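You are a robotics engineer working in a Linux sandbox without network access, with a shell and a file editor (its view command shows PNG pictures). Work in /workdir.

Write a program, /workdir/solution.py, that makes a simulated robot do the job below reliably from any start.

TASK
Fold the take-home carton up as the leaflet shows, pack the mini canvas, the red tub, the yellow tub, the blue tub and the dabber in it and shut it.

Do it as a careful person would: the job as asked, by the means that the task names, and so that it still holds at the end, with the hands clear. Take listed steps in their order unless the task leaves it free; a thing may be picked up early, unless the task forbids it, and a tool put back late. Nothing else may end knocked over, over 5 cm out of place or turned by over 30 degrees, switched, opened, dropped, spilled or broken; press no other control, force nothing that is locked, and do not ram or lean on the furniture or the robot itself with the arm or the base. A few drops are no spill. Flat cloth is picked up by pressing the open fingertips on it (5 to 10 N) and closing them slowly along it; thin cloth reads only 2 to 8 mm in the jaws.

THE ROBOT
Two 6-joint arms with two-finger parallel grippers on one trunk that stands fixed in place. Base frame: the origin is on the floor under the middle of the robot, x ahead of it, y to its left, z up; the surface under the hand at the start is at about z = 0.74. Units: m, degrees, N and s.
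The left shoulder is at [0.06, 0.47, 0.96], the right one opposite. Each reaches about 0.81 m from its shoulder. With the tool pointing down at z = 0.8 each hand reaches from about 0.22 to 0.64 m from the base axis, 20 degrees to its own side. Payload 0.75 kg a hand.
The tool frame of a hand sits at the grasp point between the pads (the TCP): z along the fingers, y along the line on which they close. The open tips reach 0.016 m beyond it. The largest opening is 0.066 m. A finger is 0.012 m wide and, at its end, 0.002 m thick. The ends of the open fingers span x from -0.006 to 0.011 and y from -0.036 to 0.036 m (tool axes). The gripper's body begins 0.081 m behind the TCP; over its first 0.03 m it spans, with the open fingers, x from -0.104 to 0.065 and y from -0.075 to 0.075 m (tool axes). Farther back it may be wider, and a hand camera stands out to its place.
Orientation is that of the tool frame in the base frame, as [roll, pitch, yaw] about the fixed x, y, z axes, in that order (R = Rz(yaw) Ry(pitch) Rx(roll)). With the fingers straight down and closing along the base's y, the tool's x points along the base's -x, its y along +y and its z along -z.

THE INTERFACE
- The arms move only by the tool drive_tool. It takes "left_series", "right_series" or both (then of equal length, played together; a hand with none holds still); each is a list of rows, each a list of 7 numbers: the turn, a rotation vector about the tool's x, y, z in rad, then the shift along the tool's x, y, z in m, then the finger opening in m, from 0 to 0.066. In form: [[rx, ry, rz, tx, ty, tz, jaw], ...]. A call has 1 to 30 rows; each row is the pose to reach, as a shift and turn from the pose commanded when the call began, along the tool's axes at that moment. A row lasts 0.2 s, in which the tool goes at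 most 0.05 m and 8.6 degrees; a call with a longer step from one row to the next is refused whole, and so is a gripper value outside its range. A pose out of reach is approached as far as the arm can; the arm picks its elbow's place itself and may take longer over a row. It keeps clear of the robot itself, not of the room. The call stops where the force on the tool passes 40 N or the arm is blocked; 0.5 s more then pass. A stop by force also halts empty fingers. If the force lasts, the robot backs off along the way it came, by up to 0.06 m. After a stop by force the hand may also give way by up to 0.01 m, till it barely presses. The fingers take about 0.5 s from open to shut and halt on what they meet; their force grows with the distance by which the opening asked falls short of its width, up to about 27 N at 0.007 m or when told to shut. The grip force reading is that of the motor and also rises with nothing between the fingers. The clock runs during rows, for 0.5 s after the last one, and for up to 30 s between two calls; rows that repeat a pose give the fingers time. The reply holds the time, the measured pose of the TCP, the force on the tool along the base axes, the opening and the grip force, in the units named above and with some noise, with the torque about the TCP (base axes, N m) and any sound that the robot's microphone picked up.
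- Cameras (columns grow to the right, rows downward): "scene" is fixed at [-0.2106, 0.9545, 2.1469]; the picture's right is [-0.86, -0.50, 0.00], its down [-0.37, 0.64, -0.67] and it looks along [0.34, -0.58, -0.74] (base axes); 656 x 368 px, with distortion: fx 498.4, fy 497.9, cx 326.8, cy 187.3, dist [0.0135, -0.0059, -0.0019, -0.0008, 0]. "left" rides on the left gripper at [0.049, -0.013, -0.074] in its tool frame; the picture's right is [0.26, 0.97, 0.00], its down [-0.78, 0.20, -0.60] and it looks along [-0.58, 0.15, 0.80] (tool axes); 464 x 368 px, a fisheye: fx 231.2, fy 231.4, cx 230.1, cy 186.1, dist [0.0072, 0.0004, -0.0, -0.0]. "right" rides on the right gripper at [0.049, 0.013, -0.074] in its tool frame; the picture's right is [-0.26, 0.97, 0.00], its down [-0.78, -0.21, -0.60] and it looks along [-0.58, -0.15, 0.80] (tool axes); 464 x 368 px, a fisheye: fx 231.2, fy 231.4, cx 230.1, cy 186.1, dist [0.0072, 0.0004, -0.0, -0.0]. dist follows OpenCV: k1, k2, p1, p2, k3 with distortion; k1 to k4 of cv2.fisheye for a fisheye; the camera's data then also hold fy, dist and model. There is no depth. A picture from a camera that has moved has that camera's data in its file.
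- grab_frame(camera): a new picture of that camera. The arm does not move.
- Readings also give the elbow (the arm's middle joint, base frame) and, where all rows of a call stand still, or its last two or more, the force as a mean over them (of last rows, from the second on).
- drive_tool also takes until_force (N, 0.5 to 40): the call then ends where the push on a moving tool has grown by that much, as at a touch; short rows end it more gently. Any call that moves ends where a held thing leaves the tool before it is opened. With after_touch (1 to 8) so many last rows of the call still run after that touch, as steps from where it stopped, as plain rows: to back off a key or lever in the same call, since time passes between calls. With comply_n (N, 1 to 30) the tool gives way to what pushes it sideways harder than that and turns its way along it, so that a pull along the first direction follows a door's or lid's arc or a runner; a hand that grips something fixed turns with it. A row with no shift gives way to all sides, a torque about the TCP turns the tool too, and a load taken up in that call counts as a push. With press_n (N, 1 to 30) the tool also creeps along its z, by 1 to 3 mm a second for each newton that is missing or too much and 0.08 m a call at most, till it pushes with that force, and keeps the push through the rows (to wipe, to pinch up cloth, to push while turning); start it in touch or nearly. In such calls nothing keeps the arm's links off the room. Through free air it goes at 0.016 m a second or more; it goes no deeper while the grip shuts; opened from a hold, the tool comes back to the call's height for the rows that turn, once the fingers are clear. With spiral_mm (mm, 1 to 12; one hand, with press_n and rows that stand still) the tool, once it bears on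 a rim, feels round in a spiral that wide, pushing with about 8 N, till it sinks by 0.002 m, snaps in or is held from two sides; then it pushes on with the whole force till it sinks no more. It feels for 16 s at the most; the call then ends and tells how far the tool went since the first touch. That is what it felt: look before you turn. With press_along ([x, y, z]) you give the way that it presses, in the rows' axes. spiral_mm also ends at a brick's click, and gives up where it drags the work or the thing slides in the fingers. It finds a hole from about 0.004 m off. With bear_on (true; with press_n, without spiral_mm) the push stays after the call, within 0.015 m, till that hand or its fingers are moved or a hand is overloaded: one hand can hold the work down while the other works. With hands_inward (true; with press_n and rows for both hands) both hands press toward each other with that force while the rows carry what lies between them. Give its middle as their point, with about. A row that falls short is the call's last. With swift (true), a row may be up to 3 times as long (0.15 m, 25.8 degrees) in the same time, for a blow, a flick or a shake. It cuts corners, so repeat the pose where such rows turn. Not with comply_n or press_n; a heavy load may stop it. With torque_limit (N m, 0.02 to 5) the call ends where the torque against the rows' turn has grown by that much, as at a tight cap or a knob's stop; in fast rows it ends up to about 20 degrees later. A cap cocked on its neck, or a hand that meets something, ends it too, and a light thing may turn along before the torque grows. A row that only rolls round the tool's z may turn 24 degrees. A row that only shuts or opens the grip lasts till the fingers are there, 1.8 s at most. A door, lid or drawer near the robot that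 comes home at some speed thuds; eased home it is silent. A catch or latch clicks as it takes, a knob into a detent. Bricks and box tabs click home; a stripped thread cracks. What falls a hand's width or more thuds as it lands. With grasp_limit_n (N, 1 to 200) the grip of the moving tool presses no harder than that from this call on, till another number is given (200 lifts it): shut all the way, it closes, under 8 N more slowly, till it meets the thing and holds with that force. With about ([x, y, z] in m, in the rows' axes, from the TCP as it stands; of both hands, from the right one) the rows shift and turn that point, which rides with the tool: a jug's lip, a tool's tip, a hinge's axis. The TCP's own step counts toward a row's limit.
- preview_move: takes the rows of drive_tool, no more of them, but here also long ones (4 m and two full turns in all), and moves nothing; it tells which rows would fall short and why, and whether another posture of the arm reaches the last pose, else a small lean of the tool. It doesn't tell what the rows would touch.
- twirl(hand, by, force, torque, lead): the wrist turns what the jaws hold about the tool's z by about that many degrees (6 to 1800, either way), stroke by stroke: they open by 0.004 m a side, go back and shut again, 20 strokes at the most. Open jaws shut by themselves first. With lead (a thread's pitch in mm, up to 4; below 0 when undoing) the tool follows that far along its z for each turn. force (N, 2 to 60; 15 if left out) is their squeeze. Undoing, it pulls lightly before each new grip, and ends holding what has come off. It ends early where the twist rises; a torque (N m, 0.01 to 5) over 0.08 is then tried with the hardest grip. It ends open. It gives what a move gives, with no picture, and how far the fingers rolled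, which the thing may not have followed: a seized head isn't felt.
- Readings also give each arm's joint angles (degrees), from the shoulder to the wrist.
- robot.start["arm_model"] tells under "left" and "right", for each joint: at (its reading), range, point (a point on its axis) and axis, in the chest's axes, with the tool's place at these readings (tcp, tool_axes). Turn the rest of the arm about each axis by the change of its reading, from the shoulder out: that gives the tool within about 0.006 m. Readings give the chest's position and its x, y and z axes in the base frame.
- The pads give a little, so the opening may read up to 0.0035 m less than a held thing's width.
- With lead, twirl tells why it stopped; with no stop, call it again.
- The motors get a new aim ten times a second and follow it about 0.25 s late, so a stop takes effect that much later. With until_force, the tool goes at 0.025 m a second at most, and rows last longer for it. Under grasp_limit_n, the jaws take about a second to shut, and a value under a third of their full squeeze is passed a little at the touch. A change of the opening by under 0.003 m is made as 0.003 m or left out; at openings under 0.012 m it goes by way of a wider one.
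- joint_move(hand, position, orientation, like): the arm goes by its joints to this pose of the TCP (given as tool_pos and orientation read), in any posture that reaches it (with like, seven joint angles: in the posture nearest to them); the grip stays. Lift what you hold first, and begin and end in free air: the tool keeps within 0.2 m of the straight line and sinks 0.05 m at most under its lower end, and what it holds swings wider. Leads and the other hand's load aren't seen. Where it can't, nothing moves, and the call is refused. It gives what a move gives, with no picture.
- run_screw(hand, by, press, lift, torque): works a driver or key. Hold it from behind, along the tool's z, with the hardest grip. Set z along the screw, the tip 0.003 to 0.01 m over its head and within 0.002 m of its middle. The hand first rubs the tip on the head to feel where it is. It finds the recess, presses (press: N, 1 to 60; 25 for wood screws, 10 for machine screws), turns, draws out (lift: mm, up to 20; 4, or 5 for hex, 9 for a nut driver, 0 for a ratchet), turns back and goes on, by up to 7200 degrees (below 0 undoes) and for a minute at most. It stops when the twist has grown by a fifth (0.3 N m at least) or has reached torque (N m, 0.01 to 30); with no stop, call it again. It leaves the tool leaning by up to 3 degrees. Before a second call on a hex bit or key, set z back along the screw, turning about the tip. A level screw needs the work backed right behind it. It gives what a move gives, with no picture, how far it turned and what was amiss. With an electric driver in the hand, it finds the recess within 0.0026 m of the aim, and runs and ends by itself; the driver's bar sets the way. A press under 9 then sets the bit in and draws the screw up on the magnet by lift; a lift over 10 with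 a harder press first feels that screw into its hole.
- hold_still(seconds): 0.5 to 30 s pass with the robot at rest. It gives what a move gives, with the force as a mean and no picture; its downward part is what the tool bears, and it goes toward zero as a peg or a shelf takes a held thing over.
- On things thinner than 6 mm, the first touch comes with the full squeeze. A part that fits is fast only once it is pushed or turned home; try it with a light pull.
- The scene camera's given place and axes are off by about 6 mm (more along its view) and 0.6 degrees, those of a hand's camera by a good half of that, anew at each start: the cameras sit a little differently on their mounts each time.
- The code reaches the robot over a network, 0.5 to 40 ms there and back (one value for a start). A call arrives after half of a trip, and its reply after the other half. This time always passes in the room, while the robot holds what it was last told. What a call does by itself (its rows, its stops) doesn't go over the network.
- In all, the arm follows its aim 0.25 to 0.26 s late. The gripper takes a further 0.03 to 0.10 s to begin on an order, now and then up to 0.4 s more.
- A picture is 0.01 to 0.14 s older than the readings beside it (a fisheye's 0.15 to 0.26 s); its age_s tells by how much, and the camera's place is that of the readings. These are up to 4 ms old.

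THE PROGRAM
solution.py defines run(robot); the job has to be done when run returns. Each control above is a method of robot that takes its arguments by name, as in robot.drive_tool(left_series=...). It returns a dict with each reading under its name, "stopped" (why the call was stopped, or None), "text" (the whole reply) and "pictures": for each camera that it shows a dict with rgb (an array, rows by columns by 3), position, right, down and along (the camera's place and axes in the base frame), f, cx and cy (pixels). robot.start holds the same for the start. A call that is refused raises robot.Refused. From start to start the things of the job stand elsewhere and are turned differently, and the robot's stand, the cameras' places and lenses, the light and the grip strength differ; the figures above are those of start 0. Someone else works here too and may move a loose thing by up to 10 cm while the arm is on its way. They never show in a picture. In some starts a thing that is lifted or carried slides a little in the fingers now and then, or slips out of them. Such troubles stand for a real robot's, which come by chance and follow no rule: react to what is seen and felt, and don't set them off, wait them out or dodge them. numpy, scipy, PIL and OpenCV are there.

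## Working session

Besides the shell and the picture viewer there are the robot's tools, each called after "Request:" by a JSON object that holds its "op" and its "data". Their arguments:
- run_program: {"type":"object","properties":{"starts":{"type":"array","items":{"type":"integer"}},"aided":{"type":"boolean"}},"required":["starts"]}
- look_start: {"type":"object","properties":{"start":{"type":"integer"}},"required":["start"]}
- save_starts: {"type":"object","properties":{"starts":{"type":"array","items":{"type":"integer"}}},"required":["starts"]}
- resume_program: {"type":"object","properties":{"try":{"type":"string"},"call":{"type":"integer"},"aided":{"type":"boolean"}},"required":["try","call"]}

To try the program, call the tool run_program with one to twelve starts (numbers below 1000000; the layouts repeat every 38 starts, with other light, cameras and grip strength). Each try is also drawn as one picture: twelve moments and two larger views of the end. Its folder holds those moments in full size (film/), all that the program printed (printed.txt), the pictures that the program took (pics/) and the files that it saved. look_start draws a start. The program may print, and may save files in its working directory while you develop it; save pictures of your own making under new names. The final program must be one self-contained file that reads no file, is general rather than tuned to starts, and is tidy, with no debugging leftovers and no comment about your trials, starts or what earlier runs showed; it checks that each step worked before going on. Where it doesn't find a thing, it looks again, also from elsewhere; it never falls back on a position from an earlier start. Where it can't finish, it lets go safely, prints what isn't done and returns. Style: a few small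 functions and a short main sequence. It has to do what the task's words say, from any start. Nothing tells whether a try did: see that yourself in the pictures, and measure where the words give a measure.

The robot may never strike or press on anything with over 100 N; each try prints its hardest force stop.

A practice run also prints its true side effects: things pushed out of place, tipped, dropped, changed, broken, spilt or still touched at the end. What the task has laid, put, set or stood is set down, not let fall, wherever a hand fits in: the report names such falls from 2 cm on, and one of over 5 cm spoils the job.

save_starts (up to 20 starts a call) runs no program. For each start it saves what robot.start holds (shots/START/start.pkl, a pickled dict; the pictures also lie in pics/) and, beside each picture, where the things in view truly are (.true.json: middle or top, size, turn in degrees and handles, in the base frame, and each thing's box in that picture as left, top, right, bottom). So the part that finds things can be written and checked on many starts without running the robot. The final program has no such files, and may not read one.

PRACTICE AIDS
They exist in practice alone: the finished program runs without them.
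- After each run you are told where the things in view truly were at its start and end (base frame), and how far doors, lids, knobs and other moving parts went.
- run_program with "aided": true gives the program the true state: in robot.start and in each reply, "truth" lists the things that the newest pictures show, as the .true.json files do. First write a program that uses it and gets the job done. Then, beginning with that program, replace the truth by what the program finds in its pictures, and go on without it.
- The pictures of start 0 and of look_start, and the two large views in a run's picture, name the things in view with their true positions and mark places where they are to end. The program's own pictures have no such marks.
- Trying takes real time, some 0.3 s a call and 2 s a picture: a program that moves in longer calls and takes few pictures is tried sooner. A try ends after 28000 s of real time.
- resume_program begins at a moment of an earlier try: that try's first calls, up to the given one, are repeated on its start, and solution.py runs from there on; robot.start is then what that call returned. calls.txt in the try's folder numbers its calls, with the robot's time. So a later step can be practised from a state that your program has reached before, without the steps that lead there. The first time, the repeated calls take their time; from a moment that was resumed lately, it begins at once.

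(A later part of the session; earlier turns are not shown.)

```bash
cd /workdir; cat src/07_rig.py src/08_plan.py
```

```text
# ---------------------------------------------------------------- Moving the soft arms
# A row is a true pose of the tool, a finger opening and the force with which the hand is to push there.

STIFFNESS = np.radians([58, 175, 150, 60, 37, 10])
FRICTION = np.array([0.2, 0.85, 0.5, 0.6, 0.35, 0.75])
SAG = np.array([0, -0.25, 0.1, 0, 0, 0])
STAND = np.array([0.183, 0.83])  # x and z of the front top edge of the robot's own stand
PARK = {hand: pose(downward(Y), [0.33, 0, 0.93] + 0.33 * OUTWARD[hand]) for hand in HANDS}


class Arm:
    """One arm's readings and commands."""

    def __init__(self, hand, reply):
        self.hand, self.jaw, self.load = hand, OPEN, None
        self.take(reply)
        self.restart()

    def take(self, reply):
        turn, place, joints, force, self.gap, self.grip = (
            reply[f'{self.hand}_{key}'] for key in ('orientation', 'tool_pos', 'joint angles', 'wrist_force', 'finger_gap', 'grasp_force'))
        self.read = pose(Rotation.from_euler('xyz', turn, degrees=True).as_matrix(), place)
        self.q, self.force = np.delete(joints, 2) * SENSE[self.hand], np.array(force)

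    def restart(self):
        self.command, self.goal, self.aimed, self.push = self.read, self.read, self.q, STILL
        self.slack, self.trim = np.zeros(6), np.zeros(6)

    def opening(self):
        return self.jaw if self.load else OPEN

    def catch_up(self, share=1., most=2):
        """Adds to the next commands what the arm has fallen short by."""
        J = jacobian(self.hand, self.q)[:, :6] * np.repeat([0.1, 1], 3)[:, None]
        miss = np.r_[0.1 * turn_between(self.read, self.goal), (self.goal - self.read)[:3, 3]]
        short = np.degrees(np.linalg.solve(J.T @ J + 1e-4 * np.eye(6), J.T @ miss))
        self.trim, self.aimed = self.trim + np.clip(share * short, -most, most), self.aimed - short

    def order(self, T, push):
        """The pose to command so that the arm comes to T, in spite of its friction, while it pushes with this force."""
        q = np.clip(self.aimed + (solve(self.hand, T) - self.aimed + 180) % 360 - 180, *JOINT_RANGE)
        self.slack = np.clip(self.slack + (q - self.aimed) / 0.3, -1, 1)
        self.aimed, self.goal, self.push = q, T, push
        give = self.slack * FRICTION + SAG + self.trim + push @ jacobian(self.hand, q)[3:, :6] / STIFFNESS
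        return chain(self.hand, np.clip(q + give, *JOINT_RANGE))[0]


def way_points(starts, goals):
    """Even steps from one set of poses to another, turning as the joints would."""
    ends = {hand: (starts[hand], T, solve(hand, starts[hand]), solve(hand, T)) for hand, T in goals.items()}
    size = max(max(abs(q1 - q0).max() / 18, norm((B - A)[:3, 3]) / 0.07, norm(turn_between(A, B)) / 0.3) for A, B, q0, q1 in ends.values())
    return [{hand: pose(chain(hand, q0 + (q1 - q0) * t)[0][:3, :3], (A + (B - A) * t)[:3, 3]) for hand, (A, B, q0, q1) in ends.items()}
            for t in np.linspace(0, 1, int(size + 1.95))[1:]]


class Rig:
    """The robot, and what is known of the things in front of it."""

    def __init__(self, robot):
        self.robot, self.belief = robot, Belief()
        self.arm = {hand: Arm(hand, robot.start) for hand in HANDS}
        self.camera = {hand: Camera(robot.start['pictures'][hand], arm.read, arm.gap) for hand, arm in self.arm.items()}
        self.near_edge, self.far_edge, self.boards, self.things = 0., 0.615, [], {}
        self.clicks, self.locked, self.outcomes = 0, {}, []
        self.doing, self.tried = None, collections.Counter()

    def tool(self, hand): return self.belief.true_tool(hand, self.arm[hand].read, self.arm[hand].q)
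    def wanted(self, hand): return self.belief.true_tool(hand, self.arm[hand].goal, self.arm[hand].aimed)
    def as_read(self, hand, T): return self.belief.true_tool(hand, T, solve(hand, T), -1)
    def angle(self, *names): return sum(self.belief.angles()[name] for name in names)
    def wait(self, seconds): self.take(self.robot.hold_still(seconds=seconds))

    def take(self, reply):
        """Notes a reply; an arm's errors drift as it moves and as its load changes."""
        self.clicks += sum(line.count('click') for line in reply['text'].split('\n') if 'heard' in line)
        for hand, arm in self.arm.items():
            q, force = arm.q, arm.force
            arm.take(reply)
            moved = abs(arm.q - q)
            unrest = min(moved.max() / 3, 1) + norm(arm.force - force) / 15 * (moved.max() > 0.15)
            drift = np.radians(0.006 * moved + unrest * np.array([0.05, 0.05, 0.07, 0.2, 0.2, 0.2]))
            self.belief.loosen(Belief.ARM[hand], [*drift, *[min(moved.max(), 30) * 2e-5] * 3])

    def views(self, hands):
        time.sleep(0.25)
        return [View(self.robot.grab_frame(camera=hand)['pictures'][hand]['rgb'], self.camera[hand], self.arm[hand]) for hand in hands]

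    def adopt(self, views, beliefs):
        """Takes over the one of these beliefs that fits the views best, if it fits at all."""
        best = max((belief.seeing(views) for belief in beliefs), key=lambda belief: belief.score)
        self.told(views, beliefs, best) #dev
        if best.share > 0.5:
            self.belief = best
        for view in views:
            view.eye = self.belief.eye(view)
        return self.belief is best

    def look(self, *hands, guesses=({},)):
        return self.adopt(self.views(hands), [self.belief.guessing(guess) for guess in guesses])

    def check(self, *hands, guesses=({},)):
        if not self.look(*hands, guesses=guesses):
            raise Upset('the carton does not look as expected')

    def room(self, hand, T, panels=(), beside=()):
        """The least distance in mm from an arm to the table, the robot's stand, the leaflet, these panels and the other arm."""
        centres, radii = balls(hand, T)
        x, y, z = centres.T
        gaps = [z - TABLE_Z, norm(np.clip(centres[:, [0, 2]] - STAND, 0, None)),
                np.maximum(self.far_edge + 0.36 * (z - TABLE_Z) - x, abs(y) - 0.22)]
        for frame, bounds in zip(panels, HULLS):
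            p = apply(inv(frame), centres)
            gaps.append(np.hypot(np.clip(beyond(bounds, p), 0, None), p[:, 2]))
        gaps += [(norm(centres[:, None] - others) - sizes).min(1) - 0.015 for others, sizes in beside]
        return 1000 * (np.min(gaps, 0) - radii).min()

    def off_boards(self, points):
        """The least distance in mm from these points to the boards and what lies on them."""
        gaps = [np.maximum(beyond(BOARD_HULL, apply(inv(board), points)), points[:, 2] - TABLE_Z - 0.026).min() for board in self.boards]
        return 1000 * min(gaps, default=1)

    def send(self, rows, **options):
        """Plays rows of commanded pose and opening, split so that no step and no call is too long."""
        even, limit = {hand: [] for hand in rows}, 3 if options.get('swift') else 1
        for step in zip(*(zip([(self.arm[hand].command,)] + series, series) for hand, series in rows.items())):
            count = int(max(max(norm((b[0] - a[0])[:3, 3]) / 0.049, norm(turn_between(a[0], b[0])) / 0.148) for a, b in step) / limit) + 1
            for hand, (a, b) in zip(rows, step):
                even[hand] += [(between(a[0], b[0], (i + 1) / count), b[1]) for i in range(count)]
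        for first in range(0, len(even[hand]), 30):
            call = {}
            for hand, series in even.items():
                arm, part = self.arm[hand], series[first:first + 30]
                local = [(inv(arm.command) @ T, float(np.clip(jaw, 0, OPEN))) for T, jaw in part]
                call[hand + '_series'] = [[*Rotation.from_matrix(T[:3, :3]).as_rotvec().tolist(), *T[:3, 3].tolist(), jaw] for T, jaw in local]
                arm.command, arm.jaw = part[-1]
            try:
                reply = self.robot.drive_tool(**call, **options)
                self.take(reply)
                trouble = reply['stopped'] or 'out of reach' in reply['text'] and 'a pose was out of reach'
            except self.robot.Refused as refusal:
                trouble = str(refusal)
            if trouble:
                for hand in rows:
                    self.arm[hand].restart()
                raise Upset(trouble)

    def drive(self, plans, step=0.03, turn=7., jaws_first=False, **options):
        """Takes each hand through its rows, all together and in even steps."""
        rows, knots = {hand: [] for hand in plans}, []
        jaws_first = jaws_first and any(abs(plan[0][1] - self.arm[hand].jaw) > 0.008 for hand, plan in plans.items())
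        for hand, plan in plans.items():
            arm = self.arm[hand]
            rows[hand] += [(arm.command, plan[0][1])] * bool(jaws_first)
            line = [(arm.goal, plan[0][1] if jaws_first else arm.jaw, arm.push)] + [(self.as_read(hand, T), jaw, push) for T, jaw, push in plan]
            knots.append(zip(line, line[1:]))
        for ends in zip(*knots):
            count = int(max(max(norm((b[0] - a[0])[:3, 3]) / step, np.degrees(norm(turn_between(a[0], b[0]))) / turn) for a, b in ends)) + 1
            for (hand, (a, b)), t in itertools.product(zip(plans, ends), np.arange(1, count + 1) / count):
                rows[hand].append((self.arm[hand].order(between(a[0], b[0], t), a[2] + (b[2] - a[2]) * t), a[1] + (b[1] - a[1]) * t))
        self.send(rows, **options)

    def enter(self, rows, within=0.002):
        """Brings hands exactly to these rows, which lie in free air."""
        grip = {} if any(self.arm[hand].load for hand in rows) else dict(grasp_limit_n=200)
        self.drive({hand: [row] for hand, row in rows.items()}, jaws_first=True, **grip)
        off = [hand for hand, row in rows.items() if norm(apply(row[0], TIP) - apply(self.tool(hand), TIP)) > within
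               or norm(turn_between(self.tool(hand), row[0])) > 15 * within]
        for hand in off:
            self.arm[hand].catch_up()
        if off:
            self.drive({hand: [rows[hand]] for hand in off})

    def above(self, T, height):
        """A pose raised by at least height in mm, and so far that open fingers clear the card."""
        card = self.belief.points()
        lacking = [card[norm(card[:, :2] - tip[:2]) < 0.04, 2].max(initial=0) + 0.015 - tip[2] for tip in fingertips(T, OPEN)]
        return raised(T, max(height, 1000 * max(lacking)))

    def travel(self, goals):
        """Up, across and down through free air, as high and as wide of the other hand as it takes. A hand without a goal parks."""
        goals, starts = {**PARK, **goals}, {hand: self.wanted(hand) for hand in HANDS}
        card, panels = self.belief.points(), self.belief.frames()

        def aloft(hand, T, higher, wider):
            line = np.linspace(apply(starts[hand], TIP), apply(goals[hand], TIP), 12)
            ceiling = card[norm(card[:, None, :2] - line[:, :2]).min(1) < 0.07, 2].max(initial=0.795) + 0.035 + higher
            return shifted(T, Z * max(0, ceiling - apply(T, TIP)[2]) + wider * OUTWARD[hand])

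        routes = []
        for detour in ((0, 0), (0, 0.04), (0.04, 0), (0.04, 0.04), (0.04, 0.09), (0.09, 0.09)):
            up, over = ({hand: aloft(hand, T, *detour) for hand, T in poses.items()} for poses in (starts, goals))
            across = way_points(up, over)
            play = min((self.room(hand, at[hand], panels, [balls(other(hand), at[other(hand)])]) for at in across[:-1] for hand in HANDS), default=99)
            routes.append((play, way_points(starts, up) + across + way_points(over, goals) if len(across) > 1 else way_points(starts, goals)))
            if play > 8:
                break
        route = max(routes, key=lambda option: option[0])[1] or [goals]
        for arm in self.arm.values():
            arm.trim = np.zeros(6)
        self.drive({hand: [(at[hand], arm.opening(), STILL) for at in route] for hand, arm in self.arm.items()}, 0.1, 22, swift=True)

    def withdraw(self, hands=HANDS):
        """Lifts hands straight off the work and opens them."""
        plans = {}
        for hand in hands:
            arm, T = self.arm[hand], self.wanted(hand)
            clear = self.above(T, 0)
            top = raised(clear, max(0, 1000 * (TABLE_Z + 0.1 - apply(clear, TIP)[2])))
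            if (top - T)[2, 3] > 0.004 or arm.jaw < arm.opening():
                arm.trim = np.zeros(6)
                plans[hand] = [(between(T, clear, 0.15), arm.jaw, STILL), (clear, arm.jaw, STILL), (top, arm.opening(), STILL)]
        if plans:
            self.drive(plans, 0.045)

    def retreat(self):
        """Lets go of the card and lifts both hands after an upset, and brings the commands back in step with the arms."""
        for _ in range(3):
            try:
                plans = {}
                for hand, arm in self.arm.items():
                    T, arm.trim = self.tool(hand), np.zeros(6)
                    jaw = arm.jaw if arm.load or arm.gap < 0.0015 else max(arm.jaw, arm.gap + 0.016)
                    plans[hand] = [(raised(T, mm), jaw, STILL) for mm in (0, 0, 15, max(15, 1000 * (0.87 - T[2, 3])))]
                self.drive(plans)
                for hand, arm in self.arm.items():
                    q = np.clip(solve(hand, arm.read), *JOINT_RANGE)
                    T = chain(hand, q)[0]
                    turn, like = Rotation.from_matrix(T[:3, :3]).as_euler('xyz', degrees=True), np.insert(q * SENSE[hand], 2, 0)
                    self.take(self.robot.joint_move(hand=hand, position=T[:3, 3].tolist(), orientation=turn.tolist(), like=like.tolist()))
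                    arm.restart()
                    arm.command = T
                return
            except (Upset, self.robot.Refused):
                continue


# ---------------------------------------------------------------- Choosing how the hands stand

LEANS = (-30, -18, -8, 8, 18, 30)
EARS = ('fearR', 'fearL', 'bearR', 'bearL')


class Stance:
    """A hand astride a crease. Places are in mm: x outward from the crease, y along it, z up from the parent panel.
    The hand leans along the crease and tilts across it; side says which finger is the outer one."""

    def __init__(self, rig, hand, name, along, lean, tilt, side):
        self.rig, self.hand, self.name, self.along, self.lean, self.tilt, self.side = rig, hand, name, along, lean, tilt, side
        self.key, self.frame, self.score = (rig.doing, hand, name, lean, side), None, -np.inf

    def locate(self, panels):
        parent, point, axis, _ = PANELS[self.name]
        out = np.cross(Z, axis)
        self.frame = panels[NAMES.index(parent)] @ pose(np.column_stack([out, -axis, Z]), point + abs(axis) * self.along / 1000 + Z * CARD / 2)

    def look(self, guesses=({},)):
        self.rig.look(self.hand, guesses=guesses)
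        self.locate(self.rig.belief.frames())

    def enter(self, row):
        self.rig.enter({self.hand: row})

    def axes(self, tilt=0.):
        return rot(Y, -self.tilt - tilt) @ rot(X, self.lean) @ downward(self.side * X)

    def row(self, finger, x, z, gap, tilt=0., push=STILL, y=0., jaw=None):
        """Puts the inner (-1) or outer (1) fingertip, or their middle (0), at a place; tilt leans the wrist inward."""
        R = self.axes(tilt)
        corner = TIP + [-0.0049 * np.clip(R[2, 0] * 12, -1, 1), finger * self.side * gap / 2000, 0]
        return self.frame @ pose(R, np.array([x, y, z]) / 1000 - R @ corner), max(0, gap if jaw is None else jaw) / 1000, self.frame[:3, :3] @ push

    def bulge(self, finger, toward, depth):
        """How far the finger's last stretch stands out from its tip in a direction."""
        R = self.axes()
        foot = 3.7 - 4.9 * np.clip(R[2, 0] * 12, -1, 1)
        corners = [(x - foot, finger * self.side * y, -d) for d in (0, depth) for x in (-1.2 - .346 * d, 8.6 + .209 * d) for y in (.092 * d, 2.2 + .406 * d)]
        return (corners @ R.T @ toward).max()


def some(rows):
    return [rows[k] for k in sorted({round(k) for k in np.linspace(0, len(rows) - 1, 6)})]


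def ease(hand, rows):
    """A score for how far these rows keep the arm from its limits; it is good above 4 and doubtful below 0."""
    play = comfort(hand, [row[0] for row in rows])
    return min(15, play, 4 * play - 9)


def finger_room(rig, T, gap, card):
    """The least distance in mm from the fingers to the boards, the robot's stand and some points of the card."""
    tips, shanks = fingertips(T, gap), fingertips(shifted(T, -0.05 * T[:3, 2]), gap + 0.02)
    stand = np.maximum(*(np.vstack([tips, shanks])[:, [0, 2]] - STAND).T).min()
    return min(rig.off_boards(tips) - 6, 1000 * stand - 12, 1000 * norm(card[:, None] - apply(T, [-0.025 * Z, -0.045 * Z])).min(initial=1) - 15)


def choose(rig, hand, name, path, alongs, tilts=(0,), leans=LEANS, cost=0.12, beside=(), later=None, clear_of=()):
    """The stance in which a path leaves the arm the most play, beside the other hand's rows and with the fingers clear of some panels.
    Early places and tilts, small leans and untried stances are preferred."""
    panels, hurdles = rig.belief.frames(), rig.belief.guessing(later or {}).frames()
    card = rig.belief.points()[np.isin(EDGE_PANEL, [NAMES.index(panel) for panel in clear_of])]
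    beside, best, bar = [balls(other(hand), row[0]) for row in beside], None, -np.inf
    for along, tilt, lean, side in itertools.product(alongs, tilts, sorted(leans, key=abs), (1, -1)):
        stance = Stance(rig, hand, name, along, lean, tilt, side)
        price, stale = cost * abs(lean) + min(2, 20 * cost) * tilts.index(tilt) + abs(along - alongs[0]) / 20, 2 * min(2, rig.tried[stance.key])
        if 15 - price - stale < bar:
            continue
        stance.locate(panels)
        rows = path(stance)
        price += abs(solve(hand, rows[0][0]) - rig.arm[hand].q).max() / 100
        stance.score = ease(hand, rows) - price
        for T, gap, _ in some(rows):
            if stance.score - stale > bar:
                stance.score = min(stance.score, min(rig.room(hand, T, hurdles, beside), finger_room(rig, T, gap, card)) / 2 - price)
        if stance.score - stale > bar:
            best, bar = stance, stance.score - stale
    return best


def approach(rig, places):
    """Brings the open hands over the first rows of their stances, by so many mm, and checks the carton from there."""
    rig.tried.update(stance.key for stance in places)
    print(' stances', *[f'{s.name} {s.hand[0]} along {s.along:.0f} lean {s.lean} tilt {s.tilt} side {s.side} score {s.score:.1f};' for s in places]) #dev
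    rig.travel({stance.hand: rig.above(row[0], height) for stance, (row, height) in places.items()})
    rig.check(*(stance.hand for stance in places))
    for stance in places:
        stance.locate(rig.belief.frames())


def bear(rig, hand, row, reading):
    """Presses down at a row till the arm's force reading is about that; returns the push that it took."""
    arm = rig.arm[hand]
    force = max(2, norm(arm.push))
    for _ in range(4):
        more = np.clip(0.6 * (reading - norm(arm.force)), -3, min(7, 22 - force))
        if abs(more) < 1.5:
            break
        force += more
        rig.drive({hand: [(*row[:2], -force * Z)]})
    return force


class Team:
    """One hand works at a crease while the shut fingertips of the other hold the carton down on the table.
    hold gives a crease, places along it and a distance inside it for that hand."""

    def __init__(self, rig, hand, name, path, alongs, hold, hold_tilts=(0, 15, -15, 30, -30, 42, -42), later=None, **ranges):
        self.rig, self.hand, self.arm, self.force = rig, hand, rig.arm[hand], 0.
        self.inside = hold[2] if callable(hold[2]) else lambda stance: hold[2]

        def spot(stance): return [stance.row(1, -self.inside(stance), 0, 0)]
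        def holder(beside): return choose(rig, other(hand), hold[0], spot, hold[1], hold_tilts, (-42, -30, -15, 0, 15, 30, 42), 0.03, beside, later, EARS)

        self.holder = holder(())
        for _ in range(2):
            self.worker = choose(rig, hand, name, path, alongs, beside=spot(self.holder), later=later, **ranges)
            self.holder = holder(some(path(self.worker)))
            if self.worker.score > 5:
                break
        self.score = min(self.worker.score, self.holder.score, 500 * (apply(self.held()[0], TIP)[0] - rig.near_edge - 0.006))

    def held(self, height=0., force=0., push=STILL):
        return *self.holder.row(1, -self.inside(self.holder), height, 0)[:2], -force * Z - 0.55 * push * [1, 1, 0]

    def begin(self, row, height=40):
        """Brings the working hand over its first row, and presses the carton down."""
        approach(self.rig, {self.worker: (row, height), self.holder: (self.held(), 65)})
        self.rig.drive({self.holder.hand: [self.held(35), self.held(8), self.held(0, 4)]}, jaws_first=True, grasp_limit_n=200)
        self.force = bear(self.rig, self.holder.hand, self.held(), 27)
        self.worker.look()

    def work(self, rows, every=99, tag='', **options):
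        """Drives the working hand under load, so many rows at a time, and braces the carton against it."""
        for k in range(0, len(rows), every):
            if k and norm(self.arm.force) < 22:
                self.arm.catch_up(0.7, 3)
            part = rows[k:k + every]
            self.rig.drive({self.hand: part, self.holder.hand: [self.held(0, self.force, row[2]) for row in part]}, **options)
            if tag: self.rig.state(tag, self.hand, self.holder.hand) #dev
        self.arm.trim = np.zeros(6)
```

```bash
cd /workdir; cat src/09_fold.py
```

```text
# ---------------------------------------------------------------- Folding
# Each action first plans and yields its score; only if it is taken further does it move the arms. Before it touches the
# carton it tells the rig which crease angles it may leave behind.

CREASE_MOMENT = 170.


def moment(angle, rest):
    """What it takes, in N mm, to hold a crease at an angle."""
    return CREASE_MOMENT * np.clip((angle - rest) / (14 + max(rest, 0) / 1.5), 0, 1)


def span(name):
    return SPAN[name.rstrip('LR')]


def expect(rig, name, *angles, **others):
    rig.outcomes = [{name: angle, **others} for angle in angles]


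def moved(move, row, push=STILL):
    return move @ row[0], row[1], move[:3, :3] @ row[2] + push


def swung(rig, name, row, angle, share=1., held=None):
    """A row carried round a crease that lies on the table; the hand turns about its fingertip by a share of the angle."""
    carton, held = rig.belief.carton(), apply(row[0], TIP) if held is None else held
    point, axis = apply(carton, PANELS[name][1]), carton[:3, :3] @ PANELS[name][2]
    turn, part = rot(axis, angle), rot(axis, angle * share)
    return pose(part @ row[0][:3, :3], point + turn @ (held - point) + part @ (row[0][:3, 3] - held)), row[1], turn @ row[2]


def grip_row(st, radius, gap=0., clear=0.):
    """The fingers on both faces of a standing flap."""
    angle = st.rig.angle(st.name)
    p = (radius + clear) * way(angle)
    return st.row(0, p.real, p.imag - 1.4, gap, angle - 90)


def slide(rig, target):
    """Puts a fingertip into two opposite notches of the flat blank, and takes it over the table between them."""
    notches = {'left': ('back', -104, 54.5, 8.5, 17), 'right': ('front', 94.6, 57.7, 13, 9)}

    def row(st, out, height, force=0.):
        _, along, seat, dx, dy = notches[st.hand]
        k = st.along / along
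        return st.row(0, seat + out * dx, height, 0, y=k * out * dy, push=-force * np.array([0.84, 0.54 * k, 1]))

    def stance(hand, k, beside=()):
        def path(st): return [moved(m, row(st, 0.5, 0)) for m in (np.eye(4), target @ inv(rig.belief.carton()))]
        st = choose(rig, hand, notches[hand][0], path, [k * notches[hand][1]], (0, -12, -24, -34), (-30, -15, 0, 15, 30), 0.08, beside)
        before, after = (apply(T, TIP)[0] - rig.near_edge for T, _, _ in path(st))
        st.score -= 30 * (before < 0.01 and after > max(-0.01, before))
        return st, path(st)

    pairs = [(right, stance('left', k, rows)[0]) for k in (1, -1) for right, rows in [stance('right', k)]]
    both = max(pairs, key=lambda pair: min(st.score for st in pair))
    yield min(st.score for st in both) if max(rig.belief.angles().values()) < 25 else -np.inf
    approach(rig, {st: (row(st, 1, 0), 50) for st in both})
    rig.enter({st.hand: row(st, 1, 10) for st in both}, 0.003)
    rig.outcomes = [{}]
    rig.drive({st.hand: [row(st, 1, -2.8, 0.5), row(st, 0.5, -2.8, 1.5), row(st, 0, -2.8, 2)] for st in both})
    move = target @ inv(rig.belief.carton())
    drag = {hand: unit((move @ rig.wanted(hand) - rig.wanted(hand))[:3, 3]) for hand in HANDS}
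    rig.drive({st.hand: [moved(move, row(st, 0, -2.8, 2), drag[st.hand])] for st in both}, 0.012, 2.5)
    rig.belief = rig.belief.placed(target)
    rig.drive({st.hand: [moved(move, row(st, *at)) for at in ((0.25, -1), (0.7, 4), (0.7, 15))] for st in both})


def carry(rig, target):
    """Takes the carton by a standing side and draws it over the table."""
    def path(st):
        move, held = target @ inv(rig.belief.carton()), grip_row(st, 26)
        over = [moved(raised(m, 3), held) for m in (np.eye(4), move)] + [moved(move, held)]
        return [grip_row(st, 26, 30)], [held] * 2, over, [moved(move, grip_row(st, 26, 30, clear)) for clear in (0, 40)]

    st = max((choose(rig, hand, name, lambda st: sum(path(st), []), [along], cost=0.05) for name in ('sideL', 'sideR') if rig.angle(name) > 55
              for hand, along in (('right', 20), ('left', 45))), key=lambda st: st.score)
    yield st.score
    approach(rig, {st: (path(st)[0][0], 40)})
    first, grip, over, off = path(st)
    st.enter(first[0])
    rig.outcomes = [{}]
    rig.drive({st.hand: grip}, grasp_limit_n=16)
    rig.drive({st.hand: over}, 0.015, 3)
    rig.belief = rig.belief.placed(target)
    rig.drive({st.hand: off})


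def overhangs(rig, name, along):
    """Whether a flap's free edge lies well beyond the table's near edge at this place."""
    _, point, axis, _ = PANELS[name]
    edge = point + (abs(axis) * along + np.cross(Z, axis) * span(name)) / 1000
    return apply(rig.belief.carton(), edge)[0] < rig.near_edge - 0.01


def edge_row(st, angle, inward=0., down=0., back=0., lift=0., free=0.):
    """The outer finger's pad against a flap's cut edge, with the tip as far below it as there is room for."""
    edge, under = ((span(st.name) - 1.4j) * way(max(0, a)) for a in (angle, st.rig.angle(st.name)))
    overlap = max(min(13, under.imag + 1.4 + free), np.interp(angle, [42, 72], [0, 13]))
    x = edge.real + back + overlap * np.tan(np.radians(max(-12, angle - 90)))
    return st.row(1, x, edge.imag - 1.4 - overlap + lift, 62, push=np.array([-inward, 0, -down]))


def tip_up(rig, name, edge, hand, alongs, hold, top=37, force=5.5):
    """Holds a flap flat and lifts the blank's opposite edge by friction, which starts that flap's crease."""
    def at(st, *push, **place): return edge_row(st, rig.angle(edge), *push, **place)

    def arc(st, angles, push):
        row = at(st, push)
        return [swung(rig, name, row, -angle, 0.5, fingertips(*row[:2])[int(st.side > 0)]) for angle in angles]

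    team = Team(rig, hand, edge, lambda st: arc(st, (0, top / 2, top), 0), alongs, hold, tilts=(-7,), leans=(-16, -8, 0, 8, 16), cost=0.8)
    yield team.score
    st, arm, push = team.worker, team.arm, force + 1
    team.begin(at(st, back=5, lift=5))
    st.enter(at(st, back=6, lift=5))
    st.look()
    st.enter(at(st, back=5, lift=4))
    expect(rig, name, 2, 10, 22, **{edge: rig.angle(edge)})
    team.work([at(st, 0, 1, 4), at(st, 0, 2, -1), at(st, push, 2), at(st, push, 2)], tag='edge')
    for angles in np.array_split(np.r_[0, 0.5, 1, 2, np.arange(4, top, 4)], 3):
        push += np.clip(0.8 * (force - arm.grip), -2, 2.5)
        team.work(arc(st, angles, push), tag='tip')
        if arm.grip < 1:
            break
    else:
        team.work(arc(st, np.linspace(top - 6, 8, 4), 0.7 * push))
    away = shifted(rig.wanted(hand), st.frame[:3, 0] * 0.012)
    team.work([(away, arm.jaw, STILL), (raised(away, 3), arm.jaw, STILL)])


def rock(rig, name, handle, hand, alongs, hold, top=38, share=1.):
    """Holds a panel flat and tips the rest of the carton up by a standing flap, which starts that panel's crease."""
    def path(st):
        def arc(*angles): return [swung(rig, name, grip_row(st, 24), -angle, share) for angle in angles]
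        up = arc(*np.linspace(5, top, 6), 0.7 * top, 0.35 * top)
        return [grip_row(st, 24, 30)], [grip_row(st, 24)] * 2, up, arc(4, 0) + [grip_row(st, 24, 30), grip_row(st, 24, 30, 40)]

    team = Team(rig, hand, handle, lambda st: sum(path(st), []), alongs, hold, (0, -15, 15))
    yield team.score
    team.begin(path(team.worker)[0][0])
    first, grip, up, down = path(team.worker)
    team.worker.enter(first[0])
    expect(rig, name, 2, 10, 22, **{handle: rig.angle(handle)})
    team.work(grip, grasp_limit_n=12, tag='grip')
    team.work(up, tag='rock')
    rig.drive({team.holder.hand: [team.held(0, 2), team.held(10), team.held(60)]})
    rig.drive({hand: down})


def scoop(rig, name, hand, alongs, hold):
    """Gets under a started flap's edge and stands it up."""
    team = Team(rig, hand, name, lambda st: [edge_row(st, angle) for angle in (0, 45, 100)], alongs, hold,
                tilts=(-7,), leans=(-25, -16, -8, 0, 8, 16, 25), cost=0.3)
    yield min(team.score, next(lay(rig, name, hand, alongs, hold))) if name == 'sideR' else team.score
    st, length = team.worker, span(name)
    free = 7 * overhangs(rig, name, st.along)
    def at(*where, **place): return edge_row(st, *where, **place, free=free)

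    team.begin(at(rig.angle(name), back=5, lift=5 + free))
    start = rig.angle(name)
    push, down = np.interp(start, [2, 20], [8.5, 5]), 1.5 * (start < 12 and not free)
    st.enter(at(start, back=6, lift=4))
    expect(rig, name, 3, 14, 28, 45, 58)
    team.work([at(start, 0, down, 4), at(start, 0, down, -1), at(start, push, down), at(start, push, down)], tag='edge')
    team.work([at(start + more, push) for more in (2, 5, 9, 13, 17, 22)], tag='scoop')
    if team.arm.grip > 0.8:
        team.work([at(angle, np.interp(angle, [22, 45, 70], [push, 0.7 * push, 3.5])) for angle in steps(start + 28, 100, 7)], 6, tag='scoop')
        team.work([st.row(1, 12, length, 62), st.row(1, 25, length + 14, 62), st.row(1, length + 8, length + 10, 62)])
    else:
        team.work([at(start + 30, 0, 0, 4), at(start + 20, 0, 0, 14, 3)])


def lay(rig, name, hand, alongs, hold):
    """Presses a raised flap right over with the back of the shut fingers, so that it springs back to about upright."""
    length, top = span(name), min(174, 160 + 6 * rig.tried['lay'])

    def path(st, start):
        def at(angle, load=1., back=0., lift=0.):
            tilt = np.clip((angle - 80) / 2, max(st.tilt, -12), 18)
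            face = max(angle, 112 + tilt)
            p = (length - 1.4j) * way(angle) - np.interp(angle, [90, 130], [17, 9]) * way(face) + 2.2 * sind(face)
            force = load * moment(angle, start) / length / cosd(face - angle) * np.interp(angle, [125, 135], [1, 1.25])
            return st.row(-1, p.real + back, p.imag - 1.4 + lift, 0, tilt - st.tilt, force * np.array([-sind(face), 0, cosd(face)]))
        return at(start, 0, 8), [at(angle) for angle in (*steps(start, top, 11), top)], [at(130, 0.4), at(95, 0), at(85, 0, 6, 25)]

    team = Team(rig, hand, name, lambda st: path(st, 50)[1], alongs, hold, tilts=(-10, 0))
    yield team.score
    team.begin(path(team.worker, rig.angle(name))[0])
    first, over, back = path(team.worker, rig.angle(name))
    team.worker.enter(first)
    ears = {ear + name[-1]: -8 for ear in ('fear', 'bear') if name.startswith('side')}
    expect(rig, name, 8, 45, 65, 85, 98, **ears)
    team.work(over, 4, tag='lay')
    rig.wait(3.5)
    team.work(back)


def fold_ear(rig, name, hand, height=21):
    """The inner finger walks an ear round its crease, then the jaws press it toward the side wall."""
    side, tight = 'side' + name[-1], name.startswith('bear') or rig.tried['fold_ear']
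    along = 93.3 if name.startswith('bear') else -93.3
    on = Y * np.sign(along) * (1 if name[-1] == 'R' else -1)

    def path(st):
        wall, start = rig.angle(side), rig.angle(name)
        up, out = np.array([cosd(wall), 0, sind(wall)]), np.array([sind(wall), 0, -cosd(wall)])

        def at(angle, load=1., lift=0.):
            radius, face = np.interp(angle, [0, 70, 130], [47, 39, 37]), cosd(angle) * out + sind(angle) * on
            p = (height + lift) * up + radius * (cosd(angle) * on - sind(angle) * out) + face * (1.4 + st.bulge(-1, -face, 44 - height))
            force = -load * 0.3 * moment(angle, start) / radius * (face if angle < 95 else 1.3 * on)
            return st.row(-1, p[0], p[2] - 1.4, np.clip(4 - p @ out + np.interp(angle, [70, 110], [15, 0]), 12, 66), push=force, y=p[1])

        inside, gap = height * up - 5 * out, 7 if tight else 16.5
        pinch = st.row(-1, inside[0] + 7 - gap, inside[2] - 1.4, gap, y=-31 * on[1], jaw=0 if tight else gap)
        return [at(start - 14, 0)] + [at(angle) for angle in steps(start, 135, 13)], [pinch] * 2, [at(135, 0.7), at(110, 0.3), at(80, 0), at(75, 0, 35)]

    def prop(st): return 1.4 + st.bulge(1, X, 46 / cosd(st.lean)) - 47 * cosd(84)

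    team = Team(rig, hand, side, lambda st: sum(path(st)[:2], []), [along], (side, [-k * along for k in (0.6, 0.35, 0.8)], prop), (0, -15, 12),
                tilts=(-15, -8, 0), leans=(-42, *LEANS, 42))
    yield team.score
    team.begin(path(team.worker)[0][0])
    around, pinch, back = path(team.worker)
    team.worker.enter(around[0])
    expect(rig, name, -8, 20, 45, 68, 88, **{side: rig.angle(side)})
    team.work(around[1:], 6, tag=name)
    for _ in range(4):
        team.work(pinch, grasp_limit_n=16, tag='pinch')
        if team.arm.gap < pinch[0][1] + 0.002 or team.arm.grip > 12:
            break
    if tight:
        rig.wait(1.5)
    team.work(back)


def lip_row(st, wall, lip, overlap, tilt, gap, inward=0., down=0., back=0.):
    """The inner fingertip on the outside of what hangs on a wall (the front's lip or the lid), by overlap short of its end.
    The outer one stands by gap behind the wall; with no gap the fingers are shut."""
    top, length = (SPAN['top'], SPAN['inner']) if st.name == 'front' else (0, SPAN['lid'])
    edge, slope = SPAN[st.name] * way(wall) + top * way(wall + lip / 2) + (length - 1.4j) * way(wall + lip), max(wall + lip, 112 + tilt)
    p = edge - min(overlap, (edge.imag - 2) / max(sind(slope), 0.01)) * way(slope) + back
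    gap = 0 if gap is None else np.clip(gap + (1.4 + (p * way(-wall)).imag) / sind(wall - tilt), 0, 64)
    return st.row(-1, p.real, p.imag - 1.4, gap, tilt, np.array([-inward, 0, -down]))


# Arguments of lip_row: wall, lip, overlap, tilt, gap, inward, down.
ROLL = [(30, 12, 16, -38, None, 0, 0), (44, 26, 16, -38, None, 1, 0), (54, 42, 16, -42, None, 1.5, 0), (60, 60, 16, -48, None, 2, 1),
        (62, 72, 15, -50, 8, 2, 1), (72, 64, 14, -52, 0, 3, 1), (82, 56, 13, -54, 0, 3, 1), (89, 52, 13, -54, 0, 3, 1),
        (90, 65, 16, -46, 0, 2, 3), (89, 80, 19, -38, 0, 0, 4), (88, 92, 24, -30, 0, 0, 5), (89, 108, 25, -18, 0, 0, 7), (90, 125, 17, -6, 0, 1, 6)]
RAISE = [(30, 20, 22, -45, None, 0.5, 0), (55, 12, 22, -45, None, 0.5, 0), (72, 10, 30, -48, None, 0.5, 0), (78, 10, 100, -50, None, 0.5, 0)]
UPRIGHT = [(78, 5, 160, -55, None, 1, 0), (78, 0, 197, -55, None, 2, 0), (90, 0, 197, -55, None, 4, 0)]
OVER = [(88, 12, 100, -50, None, 1.5, 0), (88, 28, 100, -48, None, 1.5, 0.5), (88, 42, 110, -45, None, 1.2, 1.3),
        (88, 55, 130, -43, 8, 1.2, 2.3), (89, 64, 135, -38, 3, 0.8, 2.9), (89, 70, 136, -33, 1, 0.8, 3.1)]
TRAY = dict.fromkeys(('sideL', 'sideR', 'fearL', 'fearR', 'front', 'top', 'inner'), 90)
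CLOSED = dict.fromkeys(('bearL', 'bearR', 'back', 'lid', 'wingL', 'wingR', 'flap'), 90)


def roll_path(st):
    """The inner finger turns the lip over, the outer one stands the wall up, and the inner one rolls the lip down and hooks its edge."""
    wall, lip = st.rig.angle('front'), st.rig.angle('top', 'inner')
    if lip < 60:
        rows = [lip_row(st, wall, lip, 16, -38, None, back=back) for back in (10, 0)]
        rows += [lip_row(st, *row) for row in ROLL if row[0] + row[1] > min(wall + lip + 10, 125)]
    elif lip < 140:
        behind = [(27 - 5j) * way(wall) + 40 * way(45), (27 - 5j) * way(wall)] + [(27 - 1.4j) * way(angle) for angle in (68, 80, 90)]
        rows = [st.row(1, p.real, p.imag, 66, -45, -push * X) for p, push in zip(behind, (0, 0, 3, 5, 6.5))]
        rows += [lip_row(st, 90, lip + more, 34, -48, 0, 6, down) for more, down in ((-14, 0), (5, 7))] + [lip_row(st, *row) for row in ROLL[-2:]]
    else:
        rows = [st.row(-1, -38, z, 50) for z in (60, 28)]
    return rows + [st.row(-1, -29.6, z, 31, push=np.array([-1, 0, -down]), jaw=30) for z, down in ((20, 6), (10, 6), (1, 4), (0, 3))]


def roll_front(rig):
    """Stands the front wall up, rolls it over the ears and squeezes it till its tabs click into their slots."""
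    team = Team(rig, 'right', 'front', roll_path, [0], ('front', [0, -20, 20, -40, 40], 150), leans=(-18, -8, 0, 8))
    yield team.score
    st, arm = team.worker, team.arm
    def astride(z, gap, down=0.): return st.row(0, -3.4, z, gap, push=-down * Z)
    def squeeze(jaw): team.work([st.row(1, 1.4, 0, max(9.6, arm.gap * 1000 - 3), push=-2 * Z, jaw=jaw)] * 2, grasp_limit_n=200, tag=f'jaw {jaw:.1f}')

    team.begin(roll_path(st)[0])
    first, *over = roll_path(st)
    st.enter(first)
    rig.outcomes = [TRAY] + [dict(zip(('front', 'top', 'inner'), angles)) for angles in ((80, 75, 65), (60, 60, 45), (50, 40, 20), (30, 15, 8), (10, 0, 0))]
    team.work(over, 2, tag='over')
    team.work([st.row(1, 1.4, 0, jaw, push=-2 * Z) for jaw in (25, 20, 16)], tag='pinch')
    while arm.gap > 0.0091 and arm.jaw > 0.002:
        squeeze(arm.jaw * 1000 - 3.1)
    for jaw in min(8.6, arm.gap * 1000) + np.array([0.4, -2.8, 0.4]):
        squeeze(jaw)
    team.work([astride(0, 14, 2), astride(0, 24, 2), astride(4, 24), astride(50, 30), astride(85, 66)], tag='up')
    st.look(rig.outcomes)
    if rig.angle('front', 'top', 'inner') > 250:
        st.enter(astride(58, 0))
        team.work([astride(49, 0, 4)])
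        bear(rig, st.hand, astride(48, 0), 30)
        team.work([astride(50, 0), astride(60, 0)])


def lift_lid(rig, top=62):
    """Takes the near wing and lifts the lid by it, so that it stays off the table."""
    def path(st):
        up = [swung(rig, 'back', grip_row(st, 20), angle, 0.6) for angle in (*np.linspace(5, top, 9), 0.7 * top, 0.4 * top)]
        return [grip_row(st, 20, 30)], [grip_row(st, 20)] * 2, up, [swung(rig, 'back', grip_row(st, 20, 30, clear), 0.4 * top, 0.6) for clear in (0, 0, 50)]

    team = Team(rig, 'left', 'wingL', lambda st: sum(path(st), []), [190], ('sideL', [-30, -10], 91), leans=(-25, -15, 15, 25))
    yield team.score
    team.begin(path(team.worker)[0][0])
    first, grip, up, off = path(team.worker)
    team.worker.enter(first[0])
    rig.outcomes = [dict(back=back, lid=lid, wingL=rig.angle('wingL')) for back, lid in ((0, 0), (10, -2), (5, 12), (20, 0))]
    team.work(grip, grasp_limit_n=10, tag='grip')
    team.work(up, tag='lid')
    team.work(off)


def lid_path(st, rest=()):
    """The shut fingers get under the lid's end, raise it, and slide down its outside."""
    wall, lid = st.rig.angle('back'), st.rig.angle('lid')
    behind_flap = 18 + SPAN['flap'] * max(0, cosd(wall + lid + st.rig.angle('flap')))
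    rows = [lip_row(st, wall, lid, 22 if wall + lid < 80 else 110, -45, None, back=back) for back in (behind_flap, 0)]
    return rows + [lip_row(st, *row) for row in (*RAISE, *rest) if row[0] + row[1] > min(wall + lid + 8, 140) or row in UPRIGHT]


def raise_back(rig):
    """Stands the back wall up against its ears, and lets it come back as far as it will."""
    team = Team(rig, 'left', 'back', lambda st: lid_path(st, UPRIGHT), [0], ('sideL', [-30, -10], 91), later=dict(back=90, lid=45), leans=(0, *LEANS))
    yield team.score
    st = team.worker
    team.begin(lid_path(st)[0], 50)
    first, *rows = lid_path(st, UPRIGHT)
    st.enter(first)
    rig.outcomes = [dict(back=back, lid=lid) for back, lid in ((45, 0), (33, 0), (40, 15), (20, 15), (8, 35), (10, 0))]
    team.work(rows, 3, tag='raise')
    rig.wait(2.5)
    team.work([rows[-3], st.row(-1, 130, 70, 0, -55), st.row(-1, 230, 140, 0, -45), st.row(-1, 230, 200, 0, -35)])


def tuck_row(st, lift, angle, rest):
    """The shut fingertips on the outside of the lid's flap, with the lid ajar by lift degrees."""
    p = SPAN['lid'] * way(lift) - 193 + 46.6j + (28 + 3.5j) * way(lift - angle)
    return st.row(1, p.real, p.imag, 0, -48, np.array([-0.85 * moment(angle, rest) / 29, 0, -1.0 * (angle > rest)]))


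def shut(rig):
    """The left hand swings the lid over; the right one backs the carton, tucks the flap in and presses the lid home."""
    def stop(st, x=1.4, z=38, push=0.): return st.row(1, x, z, 0, -45, -push * X)
    def on_top(x, z, down=0.): return front.row(1, x, z, 0, -30, -down * Z)
    def on_lid(angle, inward=0.5, down=3.2): return lip_row(back, 89, angle, 136, angle - 103, 0, inward, down)
    def behind(row, off): return on_lid(lid - 11 * off, norm(row[2][:2]) + 0.5, 3.2 * max(0, 1 - 2 * off))

    front = choose(rig, 'right', 'front', lambda st: [stop(st), tuck_row(st, 15, 60, 60), st.row(1, -25, 52, 0, -30)], [0], leans=(-18, -8, 0, 8, 18))
    back = choose(rig, 'left', 'back', lambda st: lid_path(st, OVER), [0], leans=(0, *LEANS), later=dict(back=90, lid=90))
    yield min(front.score, back.score)
    approach(rig, {front: (stop(front, 8), 40), back: (lid_path(back)[0], 50)})
    first, *rows = lid_path(back, OVER)
    rig.enter({'right': stop(front, 6), 'left': first})
    front.enter(stop(front, 2.5))
    sprung = [dict(back=a, lid=b, flap=rig.angle('flap')) for a, b in ((82, 80), (70, 70), (55, 55), (50, 35), (45, 15), (42, 0))]
    rig.outcomes = [CLOSED, {**CLOSED, 'lid': 84, 'flap': 35}, *sprung]
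    for k in range(0, len(rows), 2):
        rig.drive({'left': rows[k:k + 2], 'right': [stop(front, 2, push=0.5)] * len(rows[k:k + 2])})
        rig.arm['left'].catch_up(0.4, 1)
        rig.state('shut', 'left', 'right') #dev
    lid, rest = 70, rig.angle('flap')
    rig.drive({'right': [stop(front, 30), front.row(1, 50, 90, 60, -45)]})
    for _ in range(3):
        rig.belief = rig.belief.guessing(dict(back=89, lid=lid, bearL=90, bearR=90), 3)
        rig.look('right', guesses=[dict(lid=lid + more, flap=rest) for more in (-14, -6, 2, 9)])
        short = 161 - rig.angle('back', 'lid')
        if short < 3:
            break
        lid += min(short, 7)
        rig.drive({'left': [on_lid(lid)]})
    mark(rig, 'over') #dev
    for st in (front, back):
        st.locate(rig.belief.frames())
    lift, rest = 180 - rig.angle('back', 'lid'), rig.angle('flap')
    front.enter(tuck_row(front, lift, rest - 18, rest))
    rig.state('first', 'right', 'left') #dev
    angles = steps(rest, 112, 10)
    rows = [tuck_row(front, np.interp(angle, [rest, 95], [lift, 18]), angle, rest) for angle in angles]
    rig.drive({'right': rows, 'left': [behind(row, np.clip((angle - rest - 5) / 25, 0, 1)) for row, angle in zip(rows, angles)]})
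    rig.state('tuck', 'right', 'left') #dev
    rows = [tuck_row(front, lift, 94 + lift, rest) for lift in (16, 14, 12, 10, 9)]
    rig.drive({'right': rows, 'left': [behind(row, 1) for row in rows]})
    rig.state('tuck', 'right', 'left') #dev
    rig.drive({'right': [rows[-1]] * 2, 'left': [on_lid(lid + 4, 4, 2), on_lid(lid + 10, 4, 5)]})
    rig.state('in', 'right', 'left') #dev
    for rows in ([stop(front, -6, 53, 2), stop(front, 12, 68)], [on_top(10, 100), on_top(-22, 95)], [on_top(-22, 49, 4)], [on_top(-22, 48, 10)]):
        rig.drive({'right': rows, 'left': [on_lid(lid + 10, 1, 5)] * len(rows)})
        rig.state('press', 'right', 'left') #dev
    rig.wait(4)
    rig.belief = rig.belief.guessing(CLOSED)
    rig.drive({'left': [back.row(1, 8, 60, 56, -20), back.row(1, 40, 120, 56, -20)]})
    rig.state('left off', 'left') #dev
    rig.drive({'right': [on_top(-22, 52), on_top(-20, 65), on_top(30, 110)]})
```

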